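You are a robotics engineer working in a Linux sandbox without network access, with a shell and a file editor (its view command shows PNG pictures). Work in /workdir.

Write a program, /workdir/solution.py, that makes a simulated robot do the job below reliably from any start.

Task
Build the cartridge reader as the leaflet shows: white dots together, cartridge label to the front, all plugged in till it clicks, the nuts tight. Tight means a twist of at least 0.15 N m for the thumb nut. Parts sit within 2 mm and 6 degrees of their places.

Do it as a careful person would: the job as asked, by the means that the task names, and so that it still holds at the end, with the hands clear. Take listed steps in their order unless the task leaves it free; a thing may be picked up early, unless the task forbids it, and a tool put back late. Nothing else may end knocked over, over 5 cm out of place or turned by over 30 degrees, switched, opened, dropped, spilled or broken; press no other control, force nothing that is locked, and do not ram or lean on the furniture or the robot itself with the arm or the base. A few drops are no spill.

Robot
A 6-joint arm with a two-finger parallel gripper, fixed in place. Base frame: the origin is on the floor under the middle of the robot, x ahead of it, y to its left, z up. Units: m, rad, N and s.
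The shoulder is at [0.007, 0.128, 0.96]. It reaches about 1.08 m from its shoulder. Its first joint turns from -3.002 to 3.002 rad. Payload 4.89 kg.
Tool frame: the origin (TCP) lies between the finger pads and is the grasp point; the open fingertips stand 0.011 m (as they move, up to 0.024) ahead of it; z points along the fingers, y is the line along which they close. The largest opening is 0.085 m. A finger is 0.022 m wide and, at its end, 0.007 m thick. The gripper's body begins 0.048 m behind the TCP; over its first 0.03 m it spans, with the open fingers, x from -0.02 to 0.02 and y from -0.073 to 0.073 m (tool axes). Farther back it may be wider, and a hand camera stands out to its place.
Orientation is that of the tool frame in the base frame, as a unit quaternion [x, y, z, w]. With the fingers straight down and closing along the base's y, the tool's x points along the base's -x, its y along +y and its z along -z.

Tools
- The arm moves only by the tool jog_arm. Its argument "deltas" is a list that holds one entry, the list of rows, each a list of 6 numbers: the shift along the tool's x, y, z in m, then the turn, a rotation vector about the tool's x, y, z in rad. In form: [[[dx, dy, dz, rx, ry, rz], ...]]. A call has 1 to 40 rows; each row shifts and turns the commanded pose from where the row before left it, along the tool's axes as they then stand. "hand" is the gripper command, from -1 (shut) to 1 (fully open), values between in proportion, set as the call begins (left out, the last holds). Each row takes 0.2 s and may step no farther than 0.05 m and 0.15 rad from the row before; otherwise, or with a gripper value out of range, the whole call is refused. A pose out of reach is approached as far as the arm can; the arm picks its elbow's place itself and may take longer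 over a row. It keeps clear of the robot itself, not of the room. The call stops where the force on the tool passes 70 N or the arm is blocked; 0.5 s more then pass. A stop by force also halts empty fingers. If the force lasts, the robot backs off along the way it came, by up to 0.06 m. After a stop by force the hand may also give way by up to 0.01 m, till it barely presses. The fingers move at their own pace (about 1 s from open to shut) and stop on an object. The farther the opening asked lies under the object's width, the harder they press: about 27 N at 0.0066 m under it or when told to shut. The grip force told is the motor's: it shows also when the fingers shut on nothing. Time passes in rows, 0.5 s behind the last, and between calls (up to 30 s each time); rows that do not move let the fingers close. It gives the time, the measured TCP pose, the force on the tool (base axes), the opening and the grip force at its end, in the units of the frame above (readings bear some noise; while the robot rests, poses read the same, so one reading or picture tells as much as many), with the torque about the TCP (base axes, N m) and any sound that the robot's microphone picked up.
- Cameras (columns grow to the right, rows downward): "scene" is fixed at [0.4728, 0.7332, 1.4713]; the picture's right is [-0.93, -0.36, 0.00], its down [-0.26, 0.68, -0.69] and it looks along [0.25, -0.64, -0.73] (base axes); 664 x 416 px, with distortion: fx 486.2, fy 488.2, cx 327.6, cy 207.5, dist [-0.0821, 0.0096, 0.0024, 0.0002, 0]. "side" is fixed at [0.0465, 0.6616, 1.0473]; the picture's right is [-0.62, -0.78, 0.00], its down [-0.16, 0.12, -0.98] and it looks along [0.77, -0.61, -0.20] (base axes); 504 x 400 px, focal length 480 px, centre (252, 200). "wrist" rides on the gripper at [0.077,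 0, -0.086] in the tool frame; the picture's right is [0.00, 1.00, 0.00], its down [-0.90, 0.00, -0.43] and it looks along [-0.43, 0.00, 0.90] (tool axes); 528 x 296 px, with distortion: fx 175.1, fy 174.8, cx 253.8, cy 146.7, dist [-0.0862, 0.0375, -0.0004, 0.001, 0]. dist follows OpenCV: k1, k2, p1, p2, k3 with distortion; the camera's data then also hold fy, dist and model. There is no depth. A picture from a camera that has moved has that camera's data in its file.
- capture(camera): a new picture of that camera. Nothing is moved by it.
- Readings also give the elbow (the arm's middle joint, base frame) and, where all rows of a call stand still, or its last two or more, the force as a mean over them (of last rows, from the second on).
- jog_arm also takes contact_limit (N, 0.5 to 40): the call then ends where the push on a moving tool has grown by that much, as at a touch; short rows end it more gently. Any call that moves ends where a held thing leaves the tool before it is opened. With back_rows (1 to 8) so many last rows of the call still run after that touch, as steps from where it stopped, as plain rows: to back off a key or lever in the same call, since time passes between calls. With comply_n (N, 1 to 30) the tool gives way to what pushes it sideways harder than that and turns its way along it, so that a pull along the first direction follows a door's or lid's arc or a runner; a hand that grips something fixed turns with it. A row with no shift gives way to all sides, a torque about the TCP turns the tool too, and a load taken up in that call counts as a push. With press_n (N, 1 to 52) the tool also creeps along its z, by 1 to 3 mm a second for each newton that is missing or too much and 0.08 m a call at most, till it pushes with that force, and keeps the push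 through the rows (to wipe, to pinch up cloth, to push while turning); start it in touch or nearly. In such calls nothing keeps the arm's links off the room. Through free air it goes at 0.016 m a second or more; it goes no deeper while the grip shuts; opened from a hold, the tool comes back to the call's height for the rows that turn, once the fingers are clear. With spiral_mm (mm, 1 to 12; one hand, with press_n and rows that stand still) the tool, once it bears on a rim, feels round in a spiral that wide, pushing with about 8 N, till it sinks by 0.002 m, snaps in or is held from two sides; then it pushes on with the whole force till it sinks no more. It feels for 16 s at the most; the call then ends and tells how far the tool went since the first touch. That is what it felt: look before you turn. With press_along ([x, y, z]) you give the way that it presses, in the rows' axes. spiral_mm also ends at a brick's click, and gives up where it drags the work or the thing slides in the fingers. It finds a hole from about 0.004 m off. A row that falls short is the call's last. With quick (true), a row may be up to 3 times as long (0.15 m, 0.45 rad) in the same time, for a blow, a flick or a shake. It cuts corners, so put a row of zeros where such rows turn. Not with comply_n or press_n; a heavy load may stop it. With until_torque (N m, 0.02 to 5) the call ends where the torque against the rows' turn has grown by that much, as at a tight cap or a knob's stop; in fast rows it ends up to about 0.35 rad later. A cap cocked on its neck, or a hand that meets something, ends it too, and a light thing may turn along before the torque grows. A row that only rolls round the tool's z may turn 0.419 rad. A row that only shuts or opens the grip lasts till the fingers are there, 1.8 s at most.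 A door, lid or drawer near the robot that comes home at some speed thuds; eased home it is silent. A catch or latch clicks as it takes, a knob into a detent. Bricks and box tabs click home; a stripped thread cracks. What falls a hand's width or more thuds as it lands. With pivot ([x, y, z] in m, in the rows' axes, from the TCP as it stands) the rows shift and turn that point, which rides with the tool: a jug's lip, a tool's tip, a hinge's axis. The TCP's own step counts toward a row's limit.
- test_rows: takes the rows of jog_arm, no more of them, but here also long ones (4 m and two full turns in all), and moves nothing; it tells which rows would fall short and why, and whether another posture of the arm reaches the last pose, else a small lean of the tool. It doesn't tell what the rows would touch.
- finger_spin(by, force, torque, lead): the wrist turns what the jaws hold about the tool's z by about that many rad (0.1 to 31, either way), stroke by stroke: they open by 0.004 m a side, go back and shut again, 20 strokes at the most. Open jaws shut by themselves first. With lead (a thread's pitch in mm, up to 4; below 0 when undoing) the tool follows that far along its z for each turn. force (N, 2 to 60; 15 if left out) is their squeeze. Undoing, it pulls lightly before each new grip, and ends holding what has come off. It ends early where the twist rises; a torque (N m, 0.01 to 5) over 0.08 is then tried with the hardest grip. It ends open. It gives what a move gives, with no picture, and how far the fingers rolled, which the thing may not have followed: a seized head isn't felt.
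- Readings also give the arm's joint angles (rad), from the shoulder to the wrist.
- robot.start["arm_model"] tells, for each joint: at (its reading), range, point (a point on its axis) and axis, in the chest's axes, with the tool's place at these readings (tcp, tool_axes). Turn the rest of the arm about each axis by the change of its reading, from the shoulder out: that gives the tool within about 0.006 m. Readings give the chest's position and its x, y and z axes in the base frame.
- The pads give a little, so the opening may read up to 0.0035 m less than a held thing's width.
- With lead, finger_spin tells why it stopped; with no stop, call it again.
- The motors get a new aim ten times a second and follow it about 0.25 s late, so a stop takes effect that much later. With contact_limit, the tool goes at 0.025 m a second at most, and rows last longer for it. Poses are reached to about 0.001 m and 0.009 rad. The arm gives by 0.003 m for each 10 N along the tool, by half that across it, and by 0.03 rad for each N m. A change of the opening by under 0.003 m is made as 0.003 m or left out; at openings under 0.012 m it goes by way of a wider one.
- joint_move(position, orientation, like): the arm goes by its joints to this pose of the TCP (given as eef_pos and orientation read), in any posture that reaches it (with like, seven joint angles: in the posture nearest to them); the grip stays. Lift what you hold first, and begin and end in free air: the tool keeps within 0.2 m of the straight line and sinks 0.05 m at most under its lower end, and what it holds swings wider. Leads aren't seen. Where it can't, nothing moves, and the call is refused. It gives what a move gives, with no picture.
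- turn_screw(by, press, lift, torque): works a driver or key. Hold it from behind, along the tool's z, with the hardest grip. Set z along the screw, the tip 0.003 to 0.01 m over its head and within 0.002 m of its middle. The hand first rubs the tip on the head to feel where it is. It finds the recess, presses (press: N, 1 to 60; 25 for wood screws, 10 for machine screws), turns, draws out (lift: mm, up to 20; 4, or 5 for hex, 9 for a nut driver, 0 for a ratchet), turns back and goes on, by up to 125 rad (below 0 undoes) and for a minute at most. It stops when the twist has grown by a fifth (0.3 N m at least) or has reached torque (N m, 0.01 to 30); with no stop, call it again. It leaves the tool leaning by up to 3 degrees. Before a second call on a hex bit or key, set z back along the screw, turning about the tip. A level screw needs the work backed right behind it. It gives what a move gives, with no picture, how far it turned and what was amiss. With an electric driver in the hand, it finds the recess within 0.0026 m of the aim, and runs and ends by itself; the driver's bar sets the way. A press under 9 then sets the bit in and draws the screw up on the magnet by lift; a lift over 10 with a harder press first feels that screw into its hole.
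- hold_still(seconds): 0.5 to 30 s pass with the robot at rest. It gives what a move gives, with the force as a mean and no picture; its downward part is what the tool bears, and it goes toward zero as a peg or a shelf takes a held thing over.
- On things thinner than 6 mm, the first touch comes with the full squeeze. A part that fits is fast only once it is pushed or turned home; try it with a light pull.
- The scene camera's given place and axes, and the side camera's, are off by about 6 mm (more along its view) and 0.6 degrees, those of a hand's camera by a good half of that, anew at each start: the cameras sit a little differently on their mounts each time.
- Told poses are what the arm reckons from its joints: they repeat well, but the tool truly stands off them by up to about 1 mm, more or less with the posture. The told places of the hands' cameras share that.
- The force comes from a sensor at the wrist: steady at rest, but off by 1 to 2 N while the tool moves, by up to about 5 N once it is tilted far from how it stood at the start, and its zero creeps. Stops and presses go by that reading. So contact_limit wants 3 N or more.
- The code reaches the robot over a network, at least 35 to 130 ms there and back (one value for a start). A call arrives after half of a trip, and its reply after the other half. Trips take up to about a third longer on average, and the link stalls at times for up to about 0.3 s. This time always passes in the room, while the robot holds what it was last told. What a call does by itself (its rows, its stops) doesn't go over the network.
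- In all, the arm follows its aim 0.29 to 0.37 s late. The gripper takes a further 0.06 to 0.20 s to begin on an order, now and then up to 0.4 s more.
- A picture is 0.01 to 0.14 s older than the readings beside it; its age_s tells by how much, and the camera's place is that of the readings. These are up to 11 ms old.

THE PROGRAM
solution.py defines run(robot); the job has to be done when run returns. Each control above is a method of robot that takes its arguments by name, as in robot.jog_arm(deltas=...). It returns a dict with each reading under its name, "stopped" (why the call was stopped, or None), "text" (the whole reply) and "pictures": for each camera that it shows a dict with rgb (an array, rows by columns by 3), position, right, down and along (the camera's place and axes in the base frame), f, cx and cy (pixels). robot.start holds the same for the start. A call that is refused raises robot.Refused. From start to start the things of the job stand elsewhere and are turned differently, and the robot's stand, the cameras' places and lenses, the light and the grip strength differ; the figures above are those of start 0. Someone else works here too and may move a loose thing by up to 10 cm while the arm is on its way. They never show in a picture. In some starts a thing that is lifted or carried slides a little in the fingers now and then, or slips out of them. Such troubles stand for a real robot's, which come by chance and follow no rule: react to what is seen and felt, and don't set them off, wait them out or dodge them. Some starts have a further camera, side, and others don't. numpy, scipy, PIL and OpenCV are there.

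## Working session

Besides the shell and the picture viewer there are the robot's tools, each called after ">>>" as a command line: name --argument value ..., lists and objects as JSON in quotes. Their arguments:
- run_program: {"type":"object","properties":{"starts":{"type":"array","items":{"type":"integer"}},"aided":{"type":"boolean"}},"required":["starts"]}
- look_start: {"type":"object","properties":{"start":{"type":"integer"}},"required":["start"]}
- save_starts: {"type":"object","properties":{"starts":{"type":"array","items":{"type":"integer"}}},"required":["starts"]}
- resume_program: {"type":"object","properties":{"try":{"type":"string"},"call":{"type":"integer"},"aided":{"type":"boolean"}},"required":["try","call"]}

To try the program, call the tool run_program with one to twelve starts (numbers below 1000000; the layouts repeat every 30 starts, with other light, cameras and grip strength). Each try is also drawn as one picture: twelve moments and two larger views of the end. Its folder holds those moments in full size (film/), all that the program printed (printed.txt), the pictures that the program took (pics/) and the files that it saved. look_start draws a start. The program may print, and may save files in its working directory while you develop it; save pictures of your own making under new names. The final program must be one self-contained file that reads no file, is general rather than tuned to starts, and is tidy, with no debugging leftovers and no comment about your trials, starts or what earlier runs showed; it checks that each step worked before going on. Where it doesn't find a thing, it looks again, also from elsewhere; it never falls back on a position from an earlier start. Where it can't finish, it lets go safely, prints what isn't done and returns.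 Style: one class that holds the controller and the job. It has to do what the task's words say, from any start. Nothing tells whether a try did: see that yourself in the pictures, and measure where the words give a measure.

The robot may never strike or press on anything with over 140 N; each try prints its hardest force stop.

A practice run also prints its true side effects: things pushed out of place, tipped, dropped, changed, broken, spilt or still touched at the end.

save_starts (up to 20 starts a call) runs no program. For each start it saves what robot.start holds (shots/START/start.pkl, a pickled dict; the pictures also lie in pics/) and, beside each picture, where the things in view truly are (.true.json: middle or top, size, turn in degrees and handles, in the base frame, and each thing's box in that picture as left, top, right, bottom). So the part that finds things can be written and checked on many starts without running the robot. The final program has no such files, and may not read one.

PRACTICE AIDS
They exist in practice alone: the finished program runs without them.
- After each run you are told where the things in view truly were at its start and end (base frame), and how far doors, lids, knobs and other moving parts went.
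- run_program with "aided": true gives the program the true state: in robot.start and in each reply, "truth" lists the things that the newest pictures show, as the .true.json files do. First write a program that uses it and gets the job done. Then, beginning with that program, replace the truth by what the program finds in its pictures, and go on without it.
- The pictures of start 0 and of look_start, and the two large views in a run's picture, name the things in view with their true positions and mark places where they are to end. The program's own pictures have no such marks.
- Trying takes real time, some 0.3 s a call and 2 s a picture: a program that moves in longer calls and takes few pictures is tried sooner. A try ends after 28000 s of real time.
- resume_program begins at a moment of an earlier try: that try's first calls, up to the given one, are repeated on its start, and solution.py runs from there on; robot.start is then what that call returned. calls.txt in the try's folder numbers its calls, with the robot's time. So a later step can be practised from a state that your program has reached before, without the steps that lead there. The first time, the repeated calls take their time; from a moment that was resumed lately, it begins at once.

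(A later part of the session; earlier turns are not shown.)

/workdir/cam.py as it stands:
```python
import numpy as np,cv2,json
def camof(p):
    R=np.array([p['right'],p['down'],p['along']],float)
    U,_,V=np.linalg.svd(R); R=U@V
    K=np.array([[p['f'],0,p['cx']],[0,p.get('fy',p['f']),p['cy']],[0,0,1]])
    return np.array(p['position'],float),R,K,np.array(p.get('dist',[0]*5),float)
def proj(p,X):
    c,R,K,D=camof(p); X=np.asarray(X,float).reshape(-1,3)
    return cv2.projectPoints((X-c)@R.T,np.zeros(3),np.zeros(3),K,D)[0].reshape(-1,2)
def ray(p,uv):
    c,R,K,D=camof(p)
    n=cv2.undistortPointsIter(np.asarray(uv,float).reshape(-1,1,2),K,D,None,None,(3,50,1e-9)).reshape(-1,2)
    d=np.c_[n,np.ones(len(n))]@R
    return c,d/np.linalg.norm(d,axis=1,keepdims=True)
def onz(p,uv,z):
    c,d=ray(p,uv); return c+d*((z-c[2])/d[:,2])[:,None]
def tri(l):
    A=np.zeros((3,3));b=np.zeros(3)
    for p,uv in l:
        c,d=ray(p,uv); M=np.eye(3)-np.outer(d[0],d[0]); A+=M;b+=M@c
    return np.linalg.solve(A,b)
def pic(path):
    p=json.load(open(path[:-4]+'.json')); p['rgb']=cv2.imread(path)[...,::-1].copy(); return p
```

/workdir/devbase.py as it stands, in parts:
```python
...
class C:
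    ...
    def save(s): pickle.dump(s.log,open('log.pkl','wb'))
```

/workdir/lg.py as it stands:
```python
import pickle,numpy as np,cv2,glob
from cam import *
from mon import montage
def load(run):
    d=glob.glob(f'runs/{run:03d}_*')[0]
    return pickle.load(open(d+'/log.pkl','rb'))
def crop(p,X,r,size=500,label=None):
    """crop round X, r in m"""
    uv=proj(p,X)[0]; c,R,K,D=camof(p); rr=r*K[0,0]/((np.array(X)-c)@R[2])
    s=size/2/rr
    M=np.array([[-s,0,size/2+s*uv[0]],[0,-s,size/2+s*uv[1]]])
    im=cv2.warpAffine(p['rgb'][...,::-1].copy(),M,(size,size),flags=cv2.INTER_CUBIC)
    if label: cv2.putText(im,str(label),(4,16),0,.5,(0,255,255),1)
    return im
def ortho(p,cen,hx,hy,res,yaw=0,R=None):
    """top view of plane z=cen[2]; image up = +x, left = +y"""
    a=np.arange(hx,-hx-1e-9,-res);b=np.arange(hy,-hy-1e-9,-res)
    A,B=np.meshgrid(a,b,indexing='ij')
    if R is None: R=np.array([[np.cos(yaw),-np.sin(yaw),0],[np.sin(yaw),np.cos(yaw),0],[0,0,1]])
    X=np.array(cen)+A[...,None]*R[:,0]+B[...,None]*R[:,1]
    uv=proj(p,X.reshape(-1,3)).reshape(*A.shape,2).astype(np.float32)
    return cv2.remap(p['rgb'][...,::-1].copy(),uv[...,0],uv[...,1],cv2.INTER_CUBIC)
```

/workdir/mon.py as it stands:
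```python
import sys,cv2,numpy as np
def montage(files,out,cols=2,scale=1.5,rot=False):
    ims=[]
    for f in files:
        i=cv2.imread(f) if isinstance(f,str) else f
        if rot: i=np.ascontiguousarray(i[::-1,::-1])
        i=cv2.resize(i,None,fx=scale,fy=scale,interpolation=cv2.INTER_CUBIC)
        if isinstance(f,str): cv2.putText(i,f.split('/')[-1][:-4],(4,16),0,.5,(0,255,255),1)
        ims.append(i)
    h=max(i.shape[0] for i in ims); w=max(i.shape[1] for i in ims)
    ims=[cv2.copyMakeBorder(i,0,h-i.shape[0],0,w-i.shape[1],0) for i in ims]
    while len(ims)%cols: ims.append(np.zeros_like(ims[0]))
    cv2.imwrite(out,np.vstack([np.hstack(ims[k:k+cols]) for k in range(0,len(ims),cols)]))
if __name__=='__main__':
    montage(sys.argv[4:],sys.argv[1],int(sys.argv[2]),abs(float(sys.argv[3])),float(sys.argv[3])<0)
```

View /workdir/v/a.png

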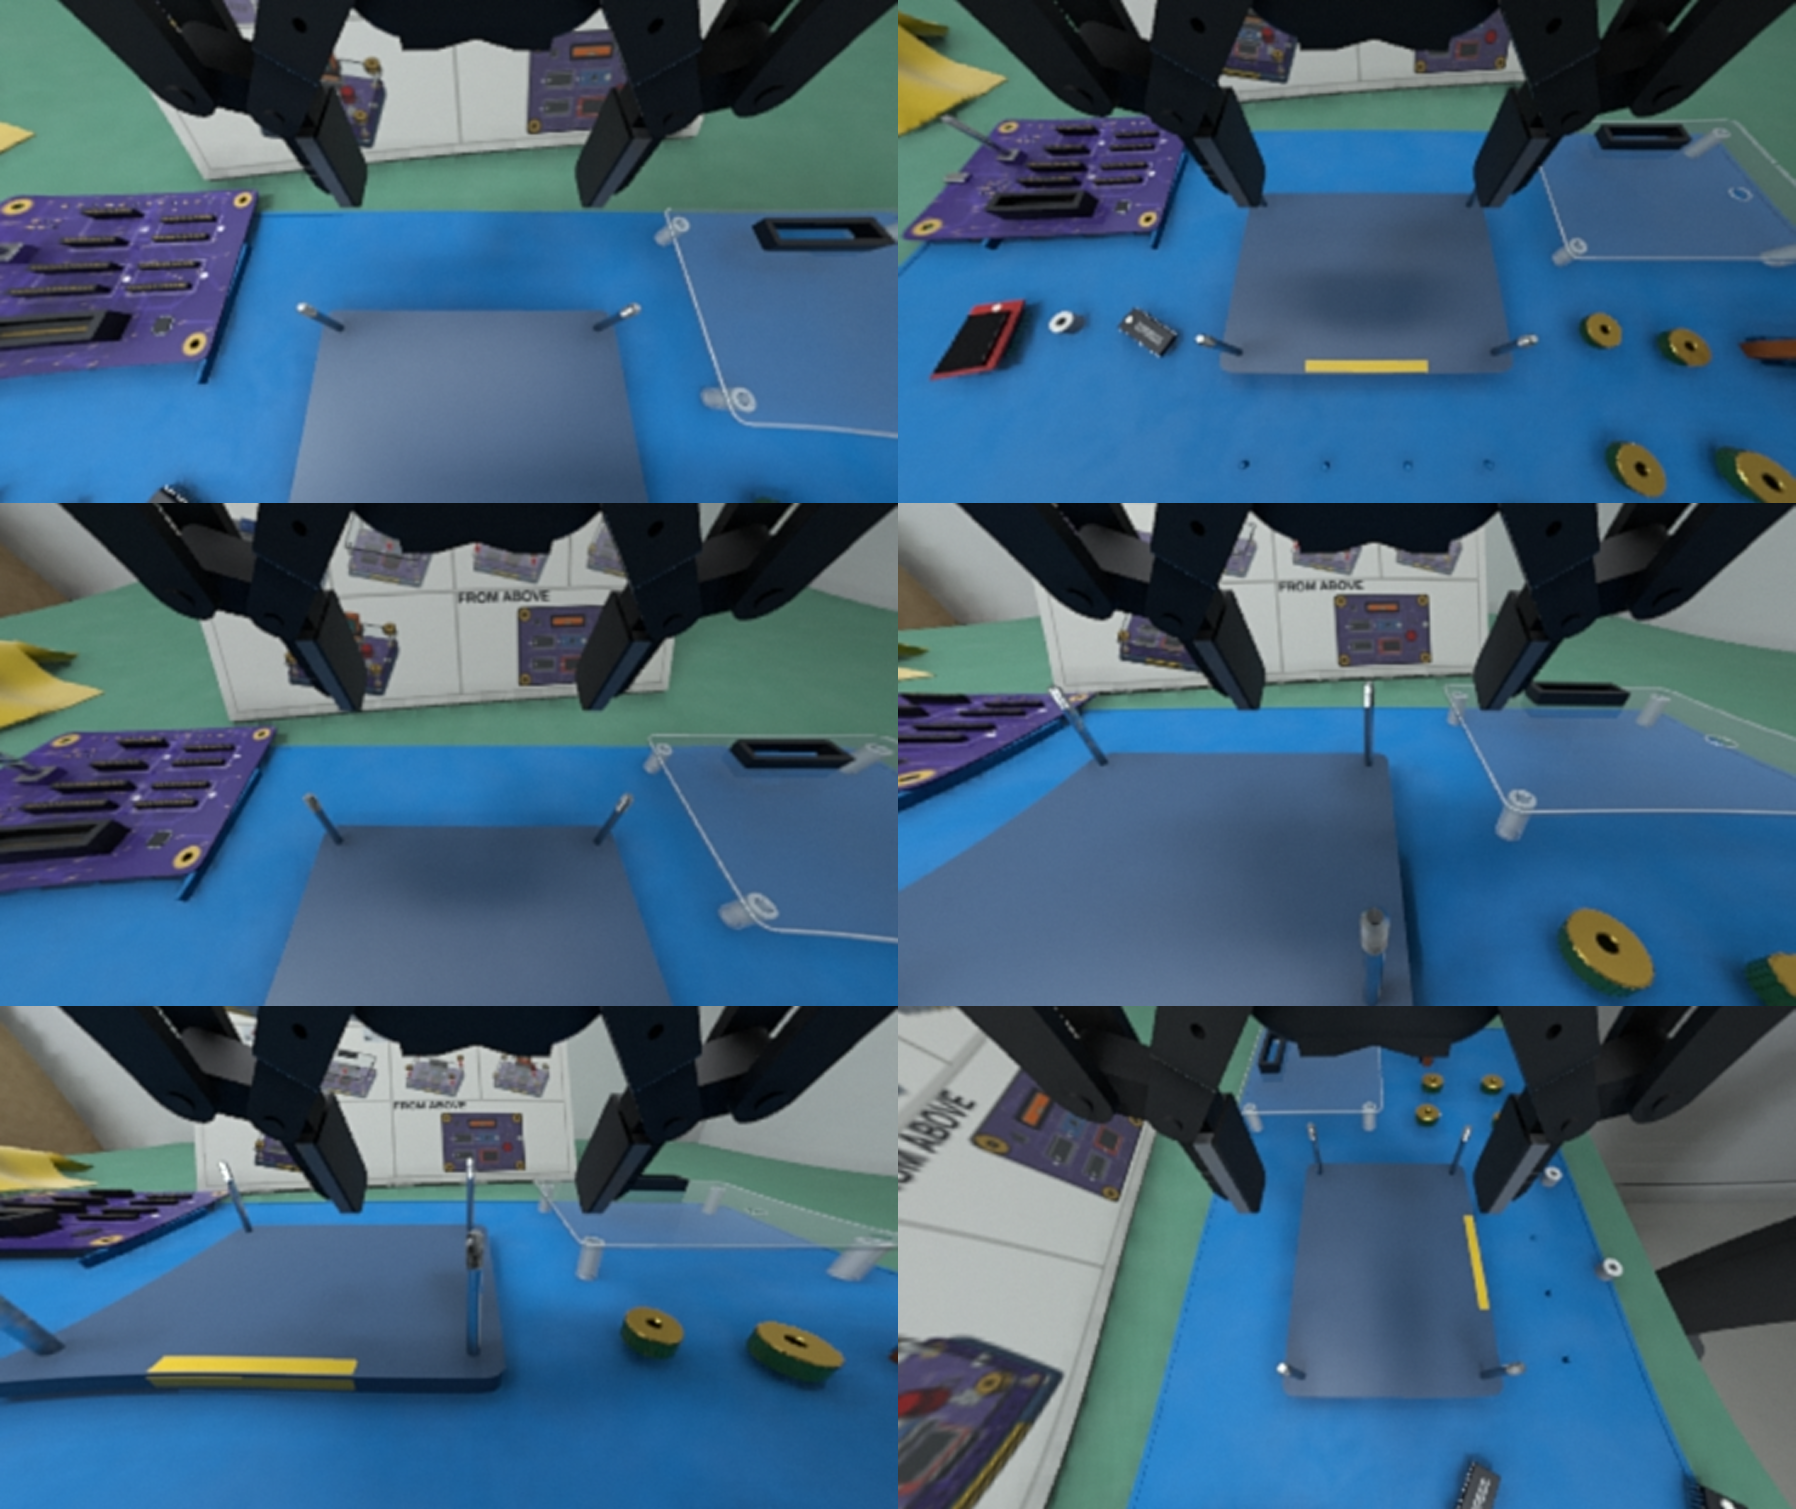

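View /workdir/v/b.png

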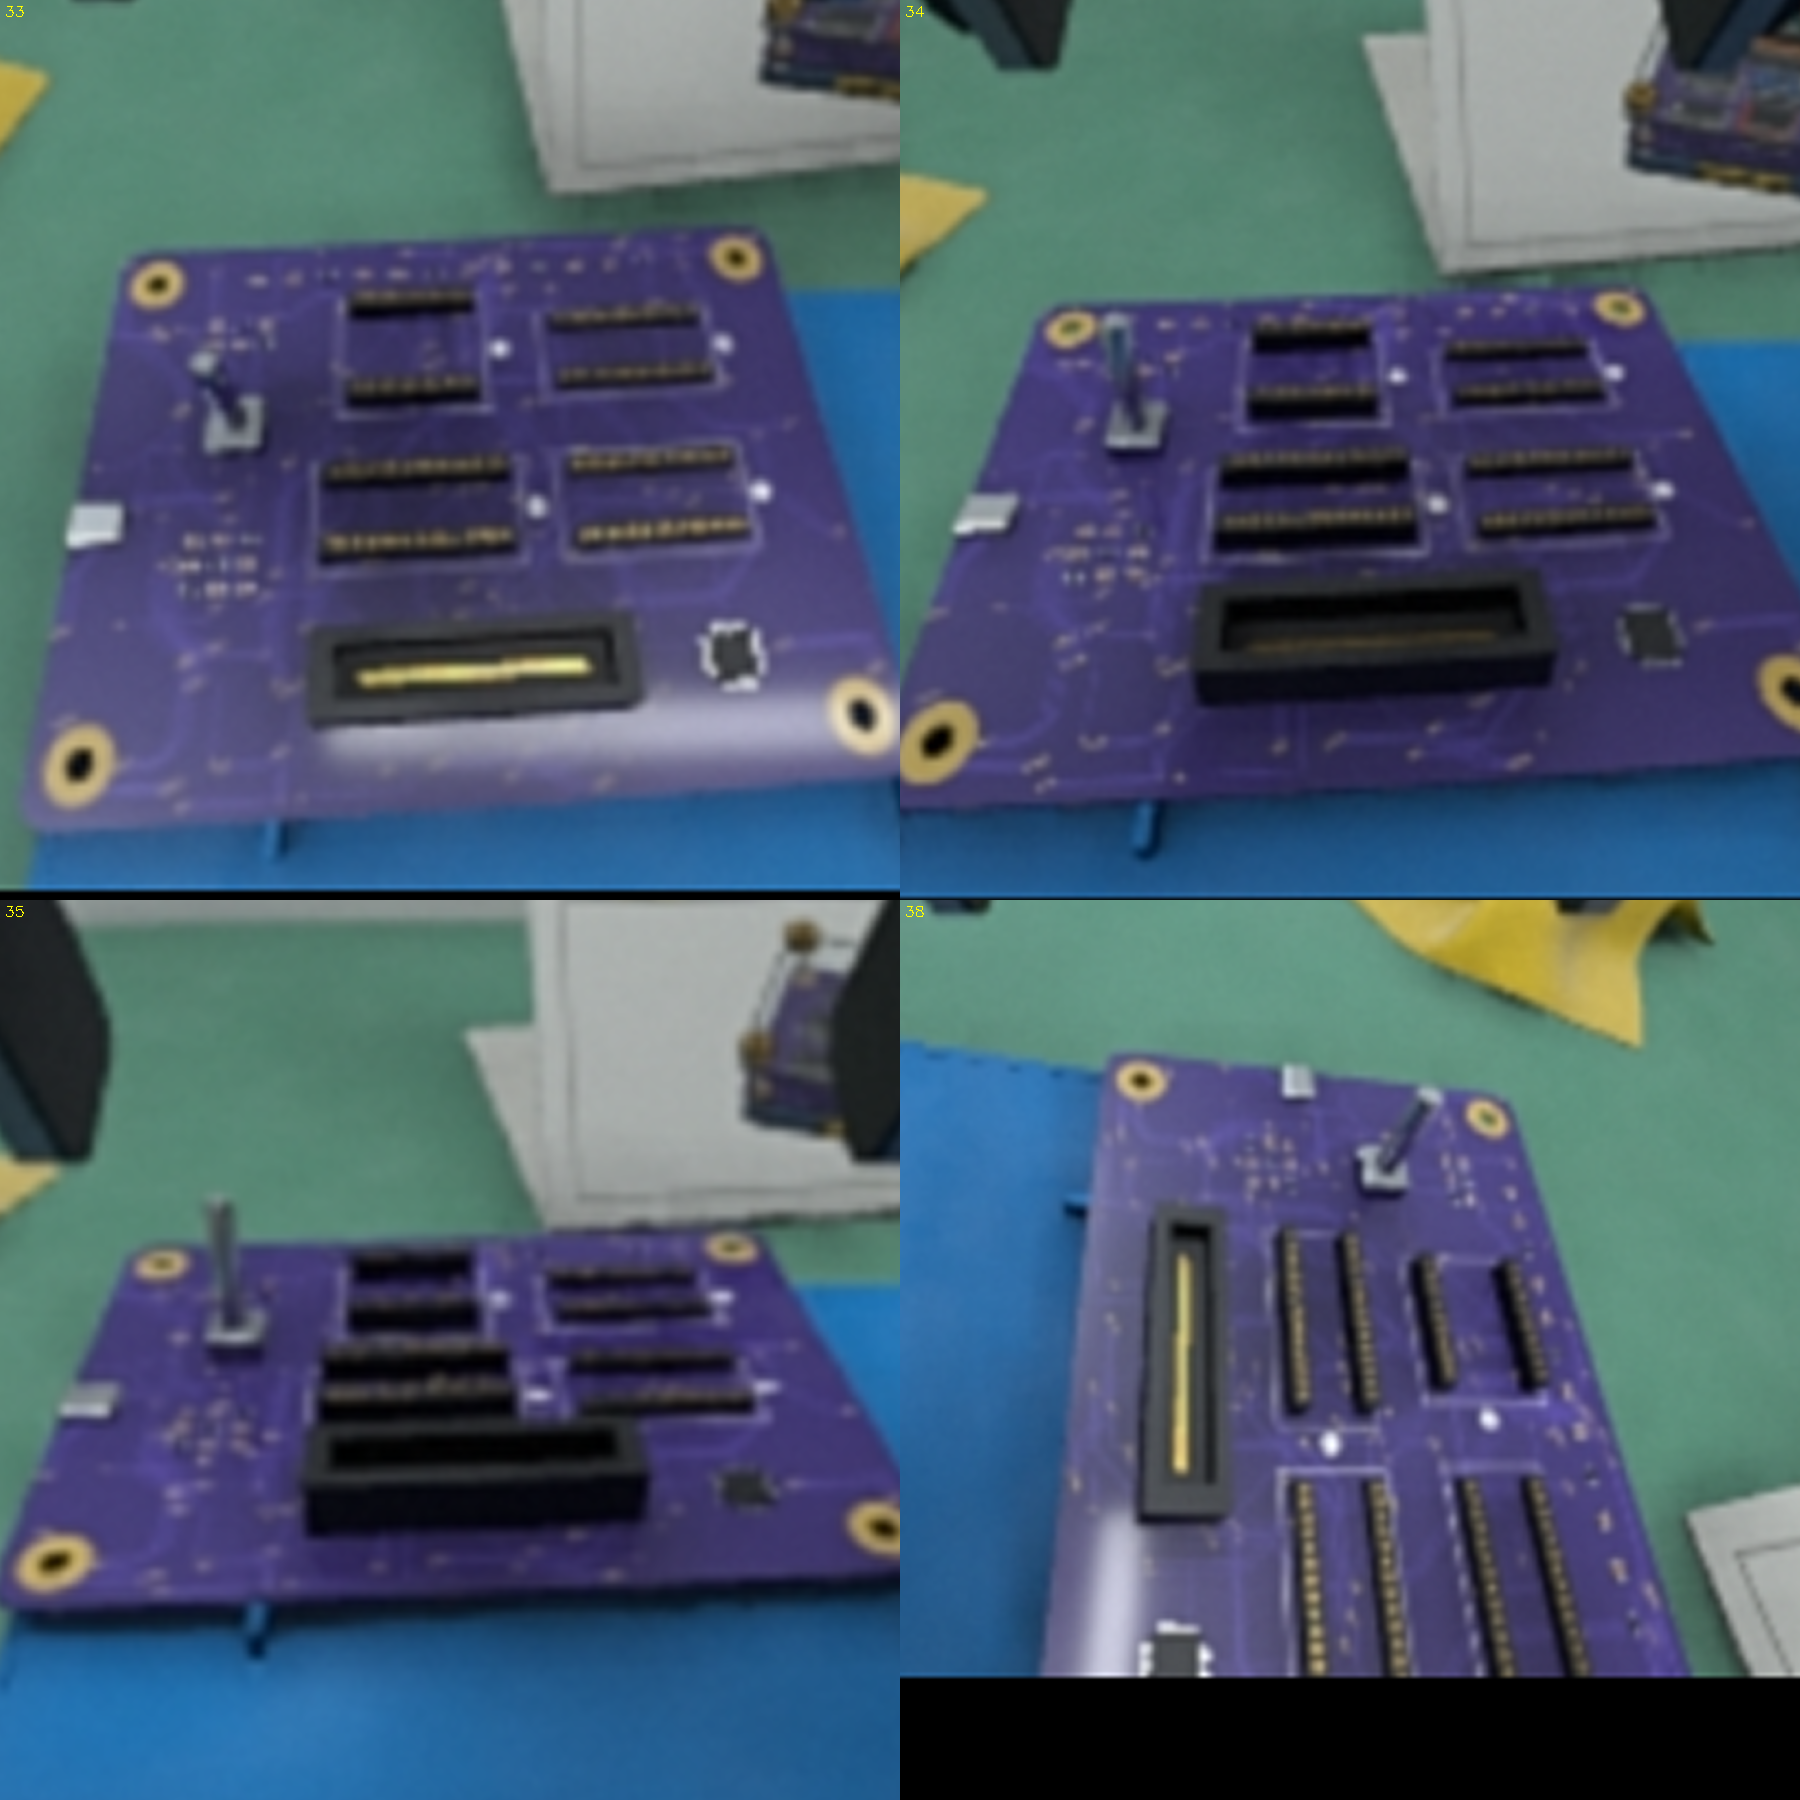

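View /workdir/v/c.png

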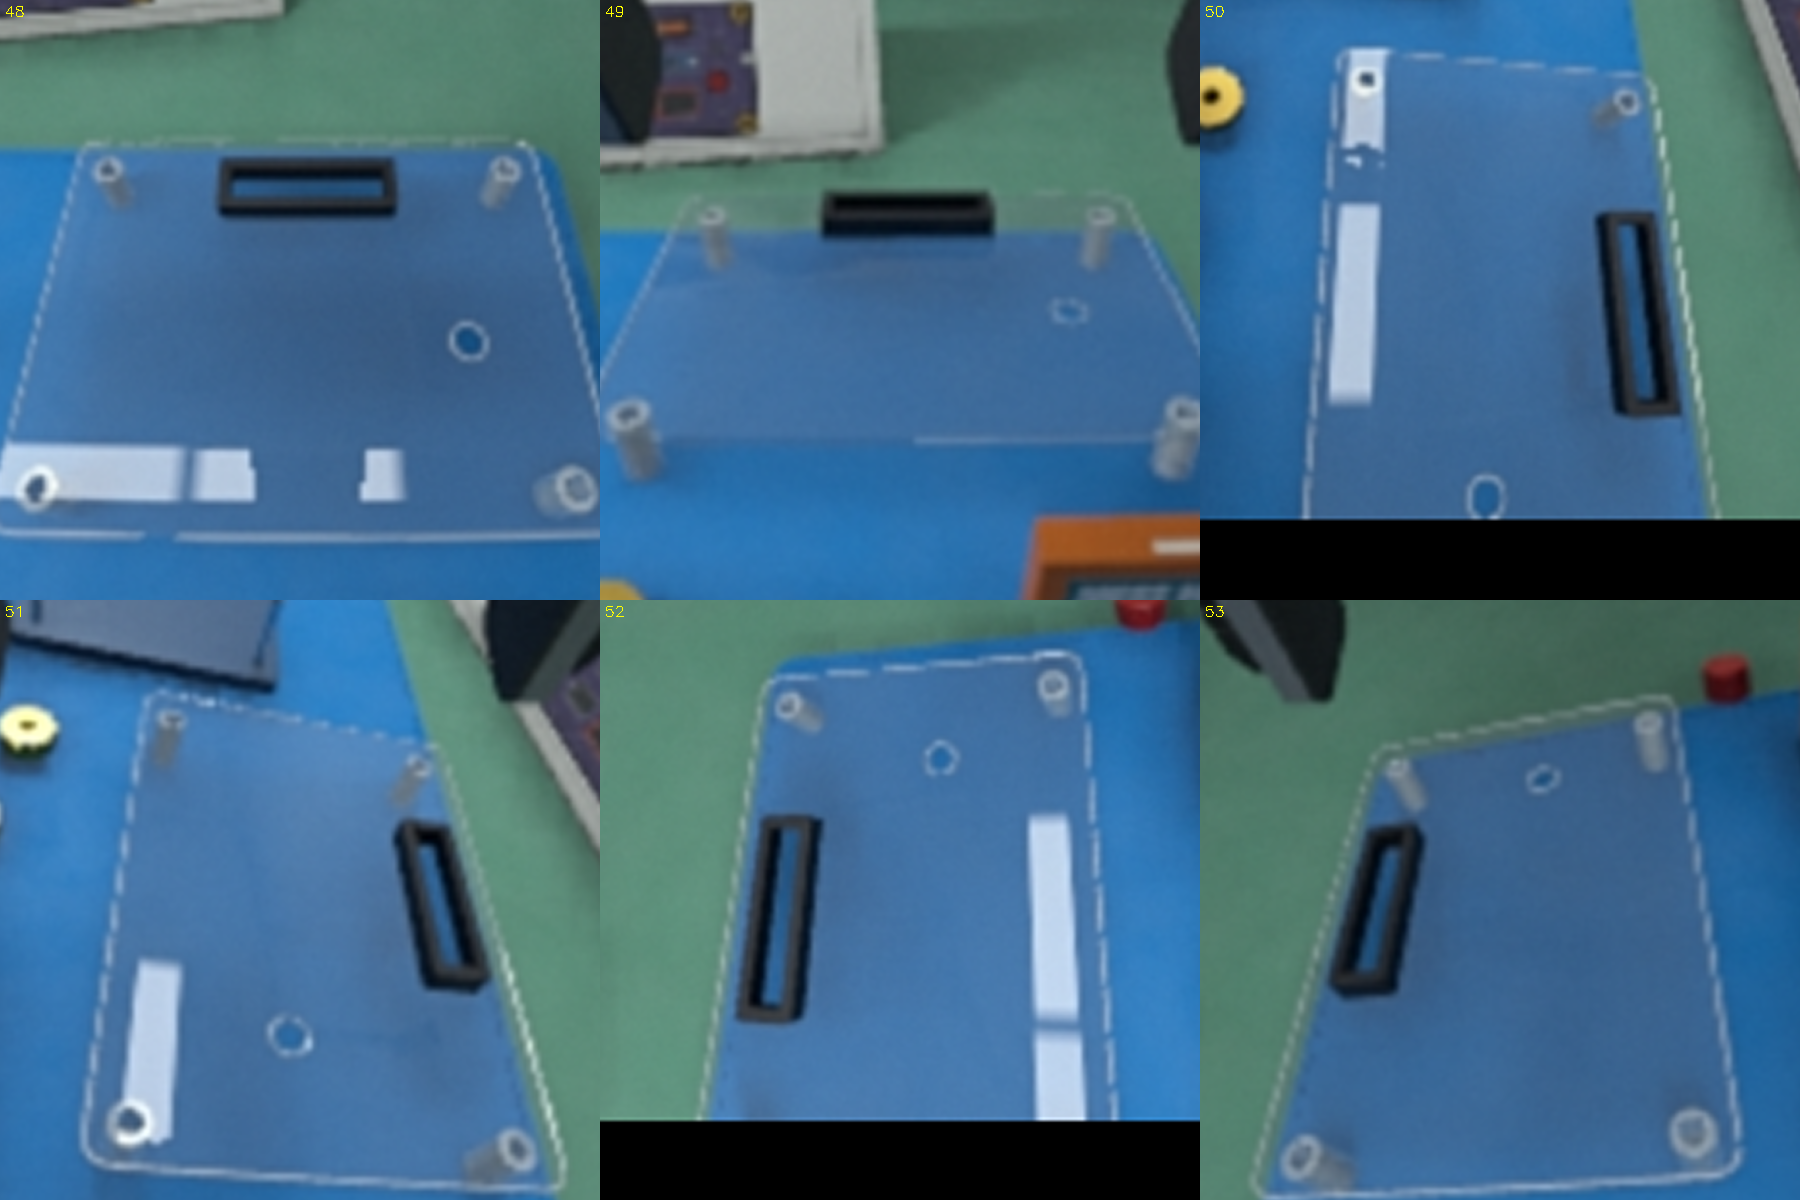

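```bash
cd /workdir; python3 - <<'E'
import pickle
for s in range(0,30,4):
    p=pickle.load(open(f'shots/{s}/start.pkl','rb'))['pictures']
    print({k:p['wrist'][k] for k in('f','fy','cx','cy','dist')},p['scene']['f'],p['scene']['position'])
E
cat > ba0.py <<'E'
from lg import *
from scipy.spatial.transform import Rotation as Rot
from scipy.optimize import least_squares
from scipy.ndimage import map_coordinates
L=load(7)
def corr(p,d):
    c,R,K,D=camof(p); q=dict(p)
    q['position']=c+R.T@d[:3]; R2=Rot.from_rotvec(d[3:6]).as_matrix().T@R
    q['right'],q['down'],q['along']=R2
    if len(d)>6: q['f']=p['f']*(1+d[6]);q['fy']=p['fy']*(1+d[6]);q['cx']=p['cx']+d[7];q['cy']=p['cy']+d[8]
    return q
def disc(p,X,r,s=.005):
    res=.0002
    im=ortho(p,X,r+s+.002,r+s+.002,res).astype(np.float32)
    f=im[...,2]+im[...,1]-.5*im[...,0] if r>.004 else im[...,1]
    n=int((r+.002)/res); yy,xx=np.mgrid[-n:n+1,-n:n+1]*res; rr=np.hypot(xx,yy)
    t=((rr<r)&((rr>.0025)|(r<.004))).astype(np.float32); t=cv2.GaussianBlur(t,(0,0),3)
    m=cv2.matchTemplate(f,t,cv2.TM_CCOEFF_NORMED); i,j=np.unravel_index(m.argmax(),m.shape)
    if min(i,j)==0 or max(i,j)==m.shape[0]-1 or m[i,j]<.75: return None
    di=(m[i-1,j]-m[i+1,j])/2/(m[i-1,j]+m[i+1,j]-2*m[i,j]);dj=(m[i,j-1]-m[i,j+1])/2/(m[i,j-1]+m[i,j+1]-2*m[i,j])
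    h=(m.shape[0]-1)/2
    Y=np.array(X)+[-(i+di-h)*res,-(j+dj-h)*res,0]
    uv=proj(p,Y)[0]
    if not(8<uv[0]<520 and 8<uv[1]<200): return None
    return uv
if __name__=='__main__':
  a=np.radians(183);Rz=Rot.from_euler('z',a).as_matrix()
  P=np.array([[.052,.075,0],[.052,-.075,0],[-.052,.075,0],[-.052,-.075,0]])@Rz.T+[.875,.376,.753]
  V=L[32:48]
  d=np.zeros(6)
  for it in range(4):
    obs=[]
    for k,p in enumerate(V):
        q=corr(p,d)
        for j,X in enumerate(P):
            uv=disc(q,X,.0065 if j<4 else .002,.007 if it==0 else .003)
            if uv is not None: obs.append((k,j,uv))
    def f(x,obs=obs):
        Q=x[nd:].reshape(-1,3); C=[corr(p,x[:nd]) for p in V]
        return np.concatenate([proj(C[k],Q[j])[0]-uv for k,j,uv in obs])
    nd=6
    r=least_squares(f,np.r_[d,P.ravel()],loss='soft_l1',f_scale=.3,x_scale=.001)
    d=r.x[:6];P=r.x[6:].reshape(-1,3)
    print(len(obs),np.round(d*1000,2),np.sqrt(np.mean(r.fun**2)))
  print(np.round(P*1000,2),[np.linalg.norm(P[i]-P[j])*1000 for i,j in[(0,1),(2,3),(0,2),(1,3)]])
  for (k,j,uv),e in zip(obs,r.fun.reshape(-1,2)): print((k,j),np.round(e,2),end=' ')
  print()
  for sub in [range(0,16,2),range(1,16,2),range(8),range(8,16)]:
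    o=[x for x in obs if x[0] in sub]
    r=least_squares(f,np.r_[d,P.ravel()],loss='soft_l1',f_scale=.3,x_scale=.001,args=(o,));print(np.round(r.x[:6]*1000,2),np.round(r.x[6:].reshape(-1,3).mean(0)*1000,2))
  nd=9
  r=least_squares(f,np.r_[d,0,0,0,P.ravel()],loss='soft_l1',f_scale=.3,x_scale=.001);print(np.round(r.x[:7]*1000,2),r.x[7:9],np.sqrt(np.mean(r.fun**2)))
  np.save('d0.npy',d);np.save('P0.npy',P)
E
python3 ba0.py
```

```text
{'f': 175.1, 'fy': 174.8, 'cx': 253.8, 'cy': 146.7, 'dist': array([-0.0862,  0.0375, -0.0004,  0.001 ,  0.    ])} 486.2 [0.4728 0.7332 1.4713]
{'f': 175.1, 'fy': 174.8, 'cx': 253.8, 'cy': 146.7, 'dist': array([-0.0862,  0.0375, -0.0004,  0.001 ,  0.    ])} 523.3 [0.5662 0.6922 1.57  ]
{'f': 175.1, 'fy': 174.8, 'cx': 253.8, 'cy': 146.7, 'dist': array([-0.0862,  0.0375, -0.0004,  0.001 ,  0.    ])} 498.8 [0.4381 0.8422 1.4739]
{'f': 175.1, 'fy': 174.8, 'cx': 253.8, 'cy': 146.7, 'dist': array([-0.0862,  0.0375, -0.0004,  0.001 ,  0.    ])} 475.9 [0.2145 0.5092 1.4617]
{'f': 175.1, 'fy': 174.8, 'cx': 253.8, 'cy': 146.7, 'dist': array([-0.0862,  0.0375, -0.0004,  0.001 ,  0.    ])} 436.1 [ 0.4115 -0.3982  1.5922]
{'f': 175.1, 'fy': 174.8, 'cx': 253.8, 'cy': 146.7, 'dist': array([-0.0862,  0.0375, -0.0004,  0.001 ,  0.    ])} 510.4 [0.0899 0.6698 1.3637]
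{'f': 175.1, 'fy': 174.8, 'cx': 253.8, 'cy': 146.7, 'dist': array([-0.0862,  0.0375, -0.0004,  0.001 ,  0.    ])} 523.3 [ 0.2353 -0.3787  1.6113]
{'f': 175.1, 'fy': 174.8, 'cx': 253.8, 'cy': 146.7, 'dist': array([-0.0862,  0.0375, -0.0004,  0.001 ,  0.    ])} 459.0 [0.6095 0.4644 1.749 ]
50 [ 2.09  2.25  3.01 -2.12  3.76  1.24] 0.1378133589471844
51 [ 2.08  2.17  2.97 -2.4   3.82  1.05] 0.1401382727383705
51 [ 2.08  2.17  2.97 -2.41  3.82  1.03] 0.14010896325353633
51 [ 2.08  2.17  2.97 -2.41  3.82  1.03] 0.1401285155818394
[[825.82 299.11 752.67]
 [818.26 448.98 752.94]
 [929.85 304.42 752.79]
 [922.09 454.23 753.12]] [np.float64(150.0603695099328), np.float64(150.01127882928918), np.float64(104.16740810859686), np.float64(103.96283200981348)]
(0, 0) [0.22 0.15] (0, 1) [-0.11  0.06] (0, 2) [ 0.13 -0.09] (0, 3) [-0.06 -0.04] (1, 0) [ 0.1  -0.19] (1, 1) [0.08 0.05] (1, 2) [0.21 0.01] (1, 3) [ 0.08 -0.06] (2, 0) [-0.15 -0.12] (2, 1) [-0.31  0.16] (2, 2) [0.07 0.08] (2, 3) [-0.11  0.18] (3, 0) [-0.03 -0.03] (3, 1) [-0.09  0.12] (3, 2) [0.02 0.08] (3, 3) [-0.05  0.07] (4, 1) [ 0.21 -0.1 ] (4, 2) [ 0.03 -0.12] (4, 3) [ 0.2  -0.11] (5, 1) [0.15 0.12] (5, 3) [0.36 0.14] (6, 1) [-0.04  0.04] (6, 3) [0.07 0.04] (7, 0) [ 0.01 -0.15] (7, 1) [-0.01 -0.05] (7, 2) [-0.1  -0.18] (7, 3) [ 0.11 -0.05] (8, 1) [0.11 0.19] (8, 2) [0.07 0.23] (8, 3) [0.07 0.16] (9, 0) [-0.1  -0.28] (9, 1) [-0.1   0.03] (9, 3) [-0.24 -0.28] (10, 0) [-0.03  0.2 ] (10, 3) [-0.04 -0.21] (11, 0) [-0.17  0.03] (11, 1) [0.11 0.03] (11, 2) [-0.15 -0.01] (11, 3) [-0.02 -0.03] (12, 0) [ 0.54 -0.07] (12, 1) [ 0.09 -0.13] (12, 2) [ 0.04 -0.06] (12, 3) [0.01 0.01] (13, 0) [0.08 0.04] (13, 2) [-0.03  0.09] (14, 0) [0.01 0.17] (14, 2) [0.12 0.12] (15, 0) [-0.01  0.12] (15, 1) [-0.19 -0.27] (15, 2) [-0.17  0.06] (15, 3) [-0.22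 -0.  ] 
[ 2.43  2.34  2.18 -2.3   3.33 -1.56] [874.36 376.77 752.11]
[ 2.41  0.51  5.81 -3.36  1.64  2.57] [874.31 376.61 751.06]
[ 1.71  2.48  3.1  -1.24  5.62  1.94] [874.05 376.85 752.91]
[ 2.2   2.47  2.71 -1.5   3.44 -0.05] [874.   376.6  752.89]
[ 1.82  1.56  3.59  1.17  0.04  1.64 -0.1 ] [-0.90084758 -1.0500519 ] 0.10496177261814651
```

```bash
cd /workdir; cat > geo.py <<'E'
from ba0 import *
d=np.array([1.82,1.56,3.59,1.17,0.04,1.64,-0.1,-900,-1050])/1000
C=[corr(p,d) for p in L]
def grid(im,hx,hy,res,step=.01):
    im=im.copy()
    for a in np.arange(-np.floor(hx/step)*step,hx,step):
        y=int(round((hx-a)/res)); cv2.line(im,(0,y),(8,y),(0,255,255),1); cv2.putText(im,'%d'%round(a*1000),(10,y+4),0,.4,(0,255,255),1)
        for b in np.arange(-np.floor(hy/step)*step,hy,step):
            x=int(round((hy-b)/res)); cv2.drawMarker(im,(x,y),(0,255,0),cv2.MARKER_CROSS,5,1)
    for b in np.arange(-np.floor(hy/step)*step,hy,step):
        x=int(round((hy-b)/res)); cv2.putText(im,'%d'%round(b*1000),(x-8,12),0,.4,(0,255,255),1)
    return im
def mosaic(views,cen,hx,hy,res,yaw=0,R=None,med=True):
    S=[]
    for p in views:
        im=ortho(p,cen,hx,hy,res,yaw,R).astype(np.float32)
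        q=dict(p); m=np.full((296,528,3),255,np.uint8); m[:3]=0;m[:,:3]=0;m[:,-3:]=0;m[172:,:200]=0;m[172:,320:]=0;m[255:]=0;q['rgb']=m
        im[ortho(q,cen,hx,hy,res,yaw,R)<250]=np.nan; S.append(im)
    return np.nan_to_num((np.nanmedian if med else np.nanmean)(S,0)).astype(np.uint8)
E
python3 -W ignore - <<'E'
from geo import *
P=np.load('P0.npy');cen=P.mean(0);v=P[0]+P[1]-P[2]-P[3];yaw=np.arctan2(v[1],v[0]);print(cen,np.degrees(yaw))
V=[C[i] for i in (32,33,34,36,37,38,40,41,42,44,45,46)]
cv2.imwrite('v/a.png',grid(mosaic(V,cen,.066,.09,.0001,yaw),.066,.09,.0001))
ims=[]
for z in (.004,.006,.008,.010,.012,.014):
    ims.append(mosaic(V,cen+[0,0,z],.06,.06,.0002,yaw,med=False))
montage(ims,'v/b.png',3,1)
E
```

```text
[0.87400848 0.37668277 0.75288088] -177.0915842594648
```

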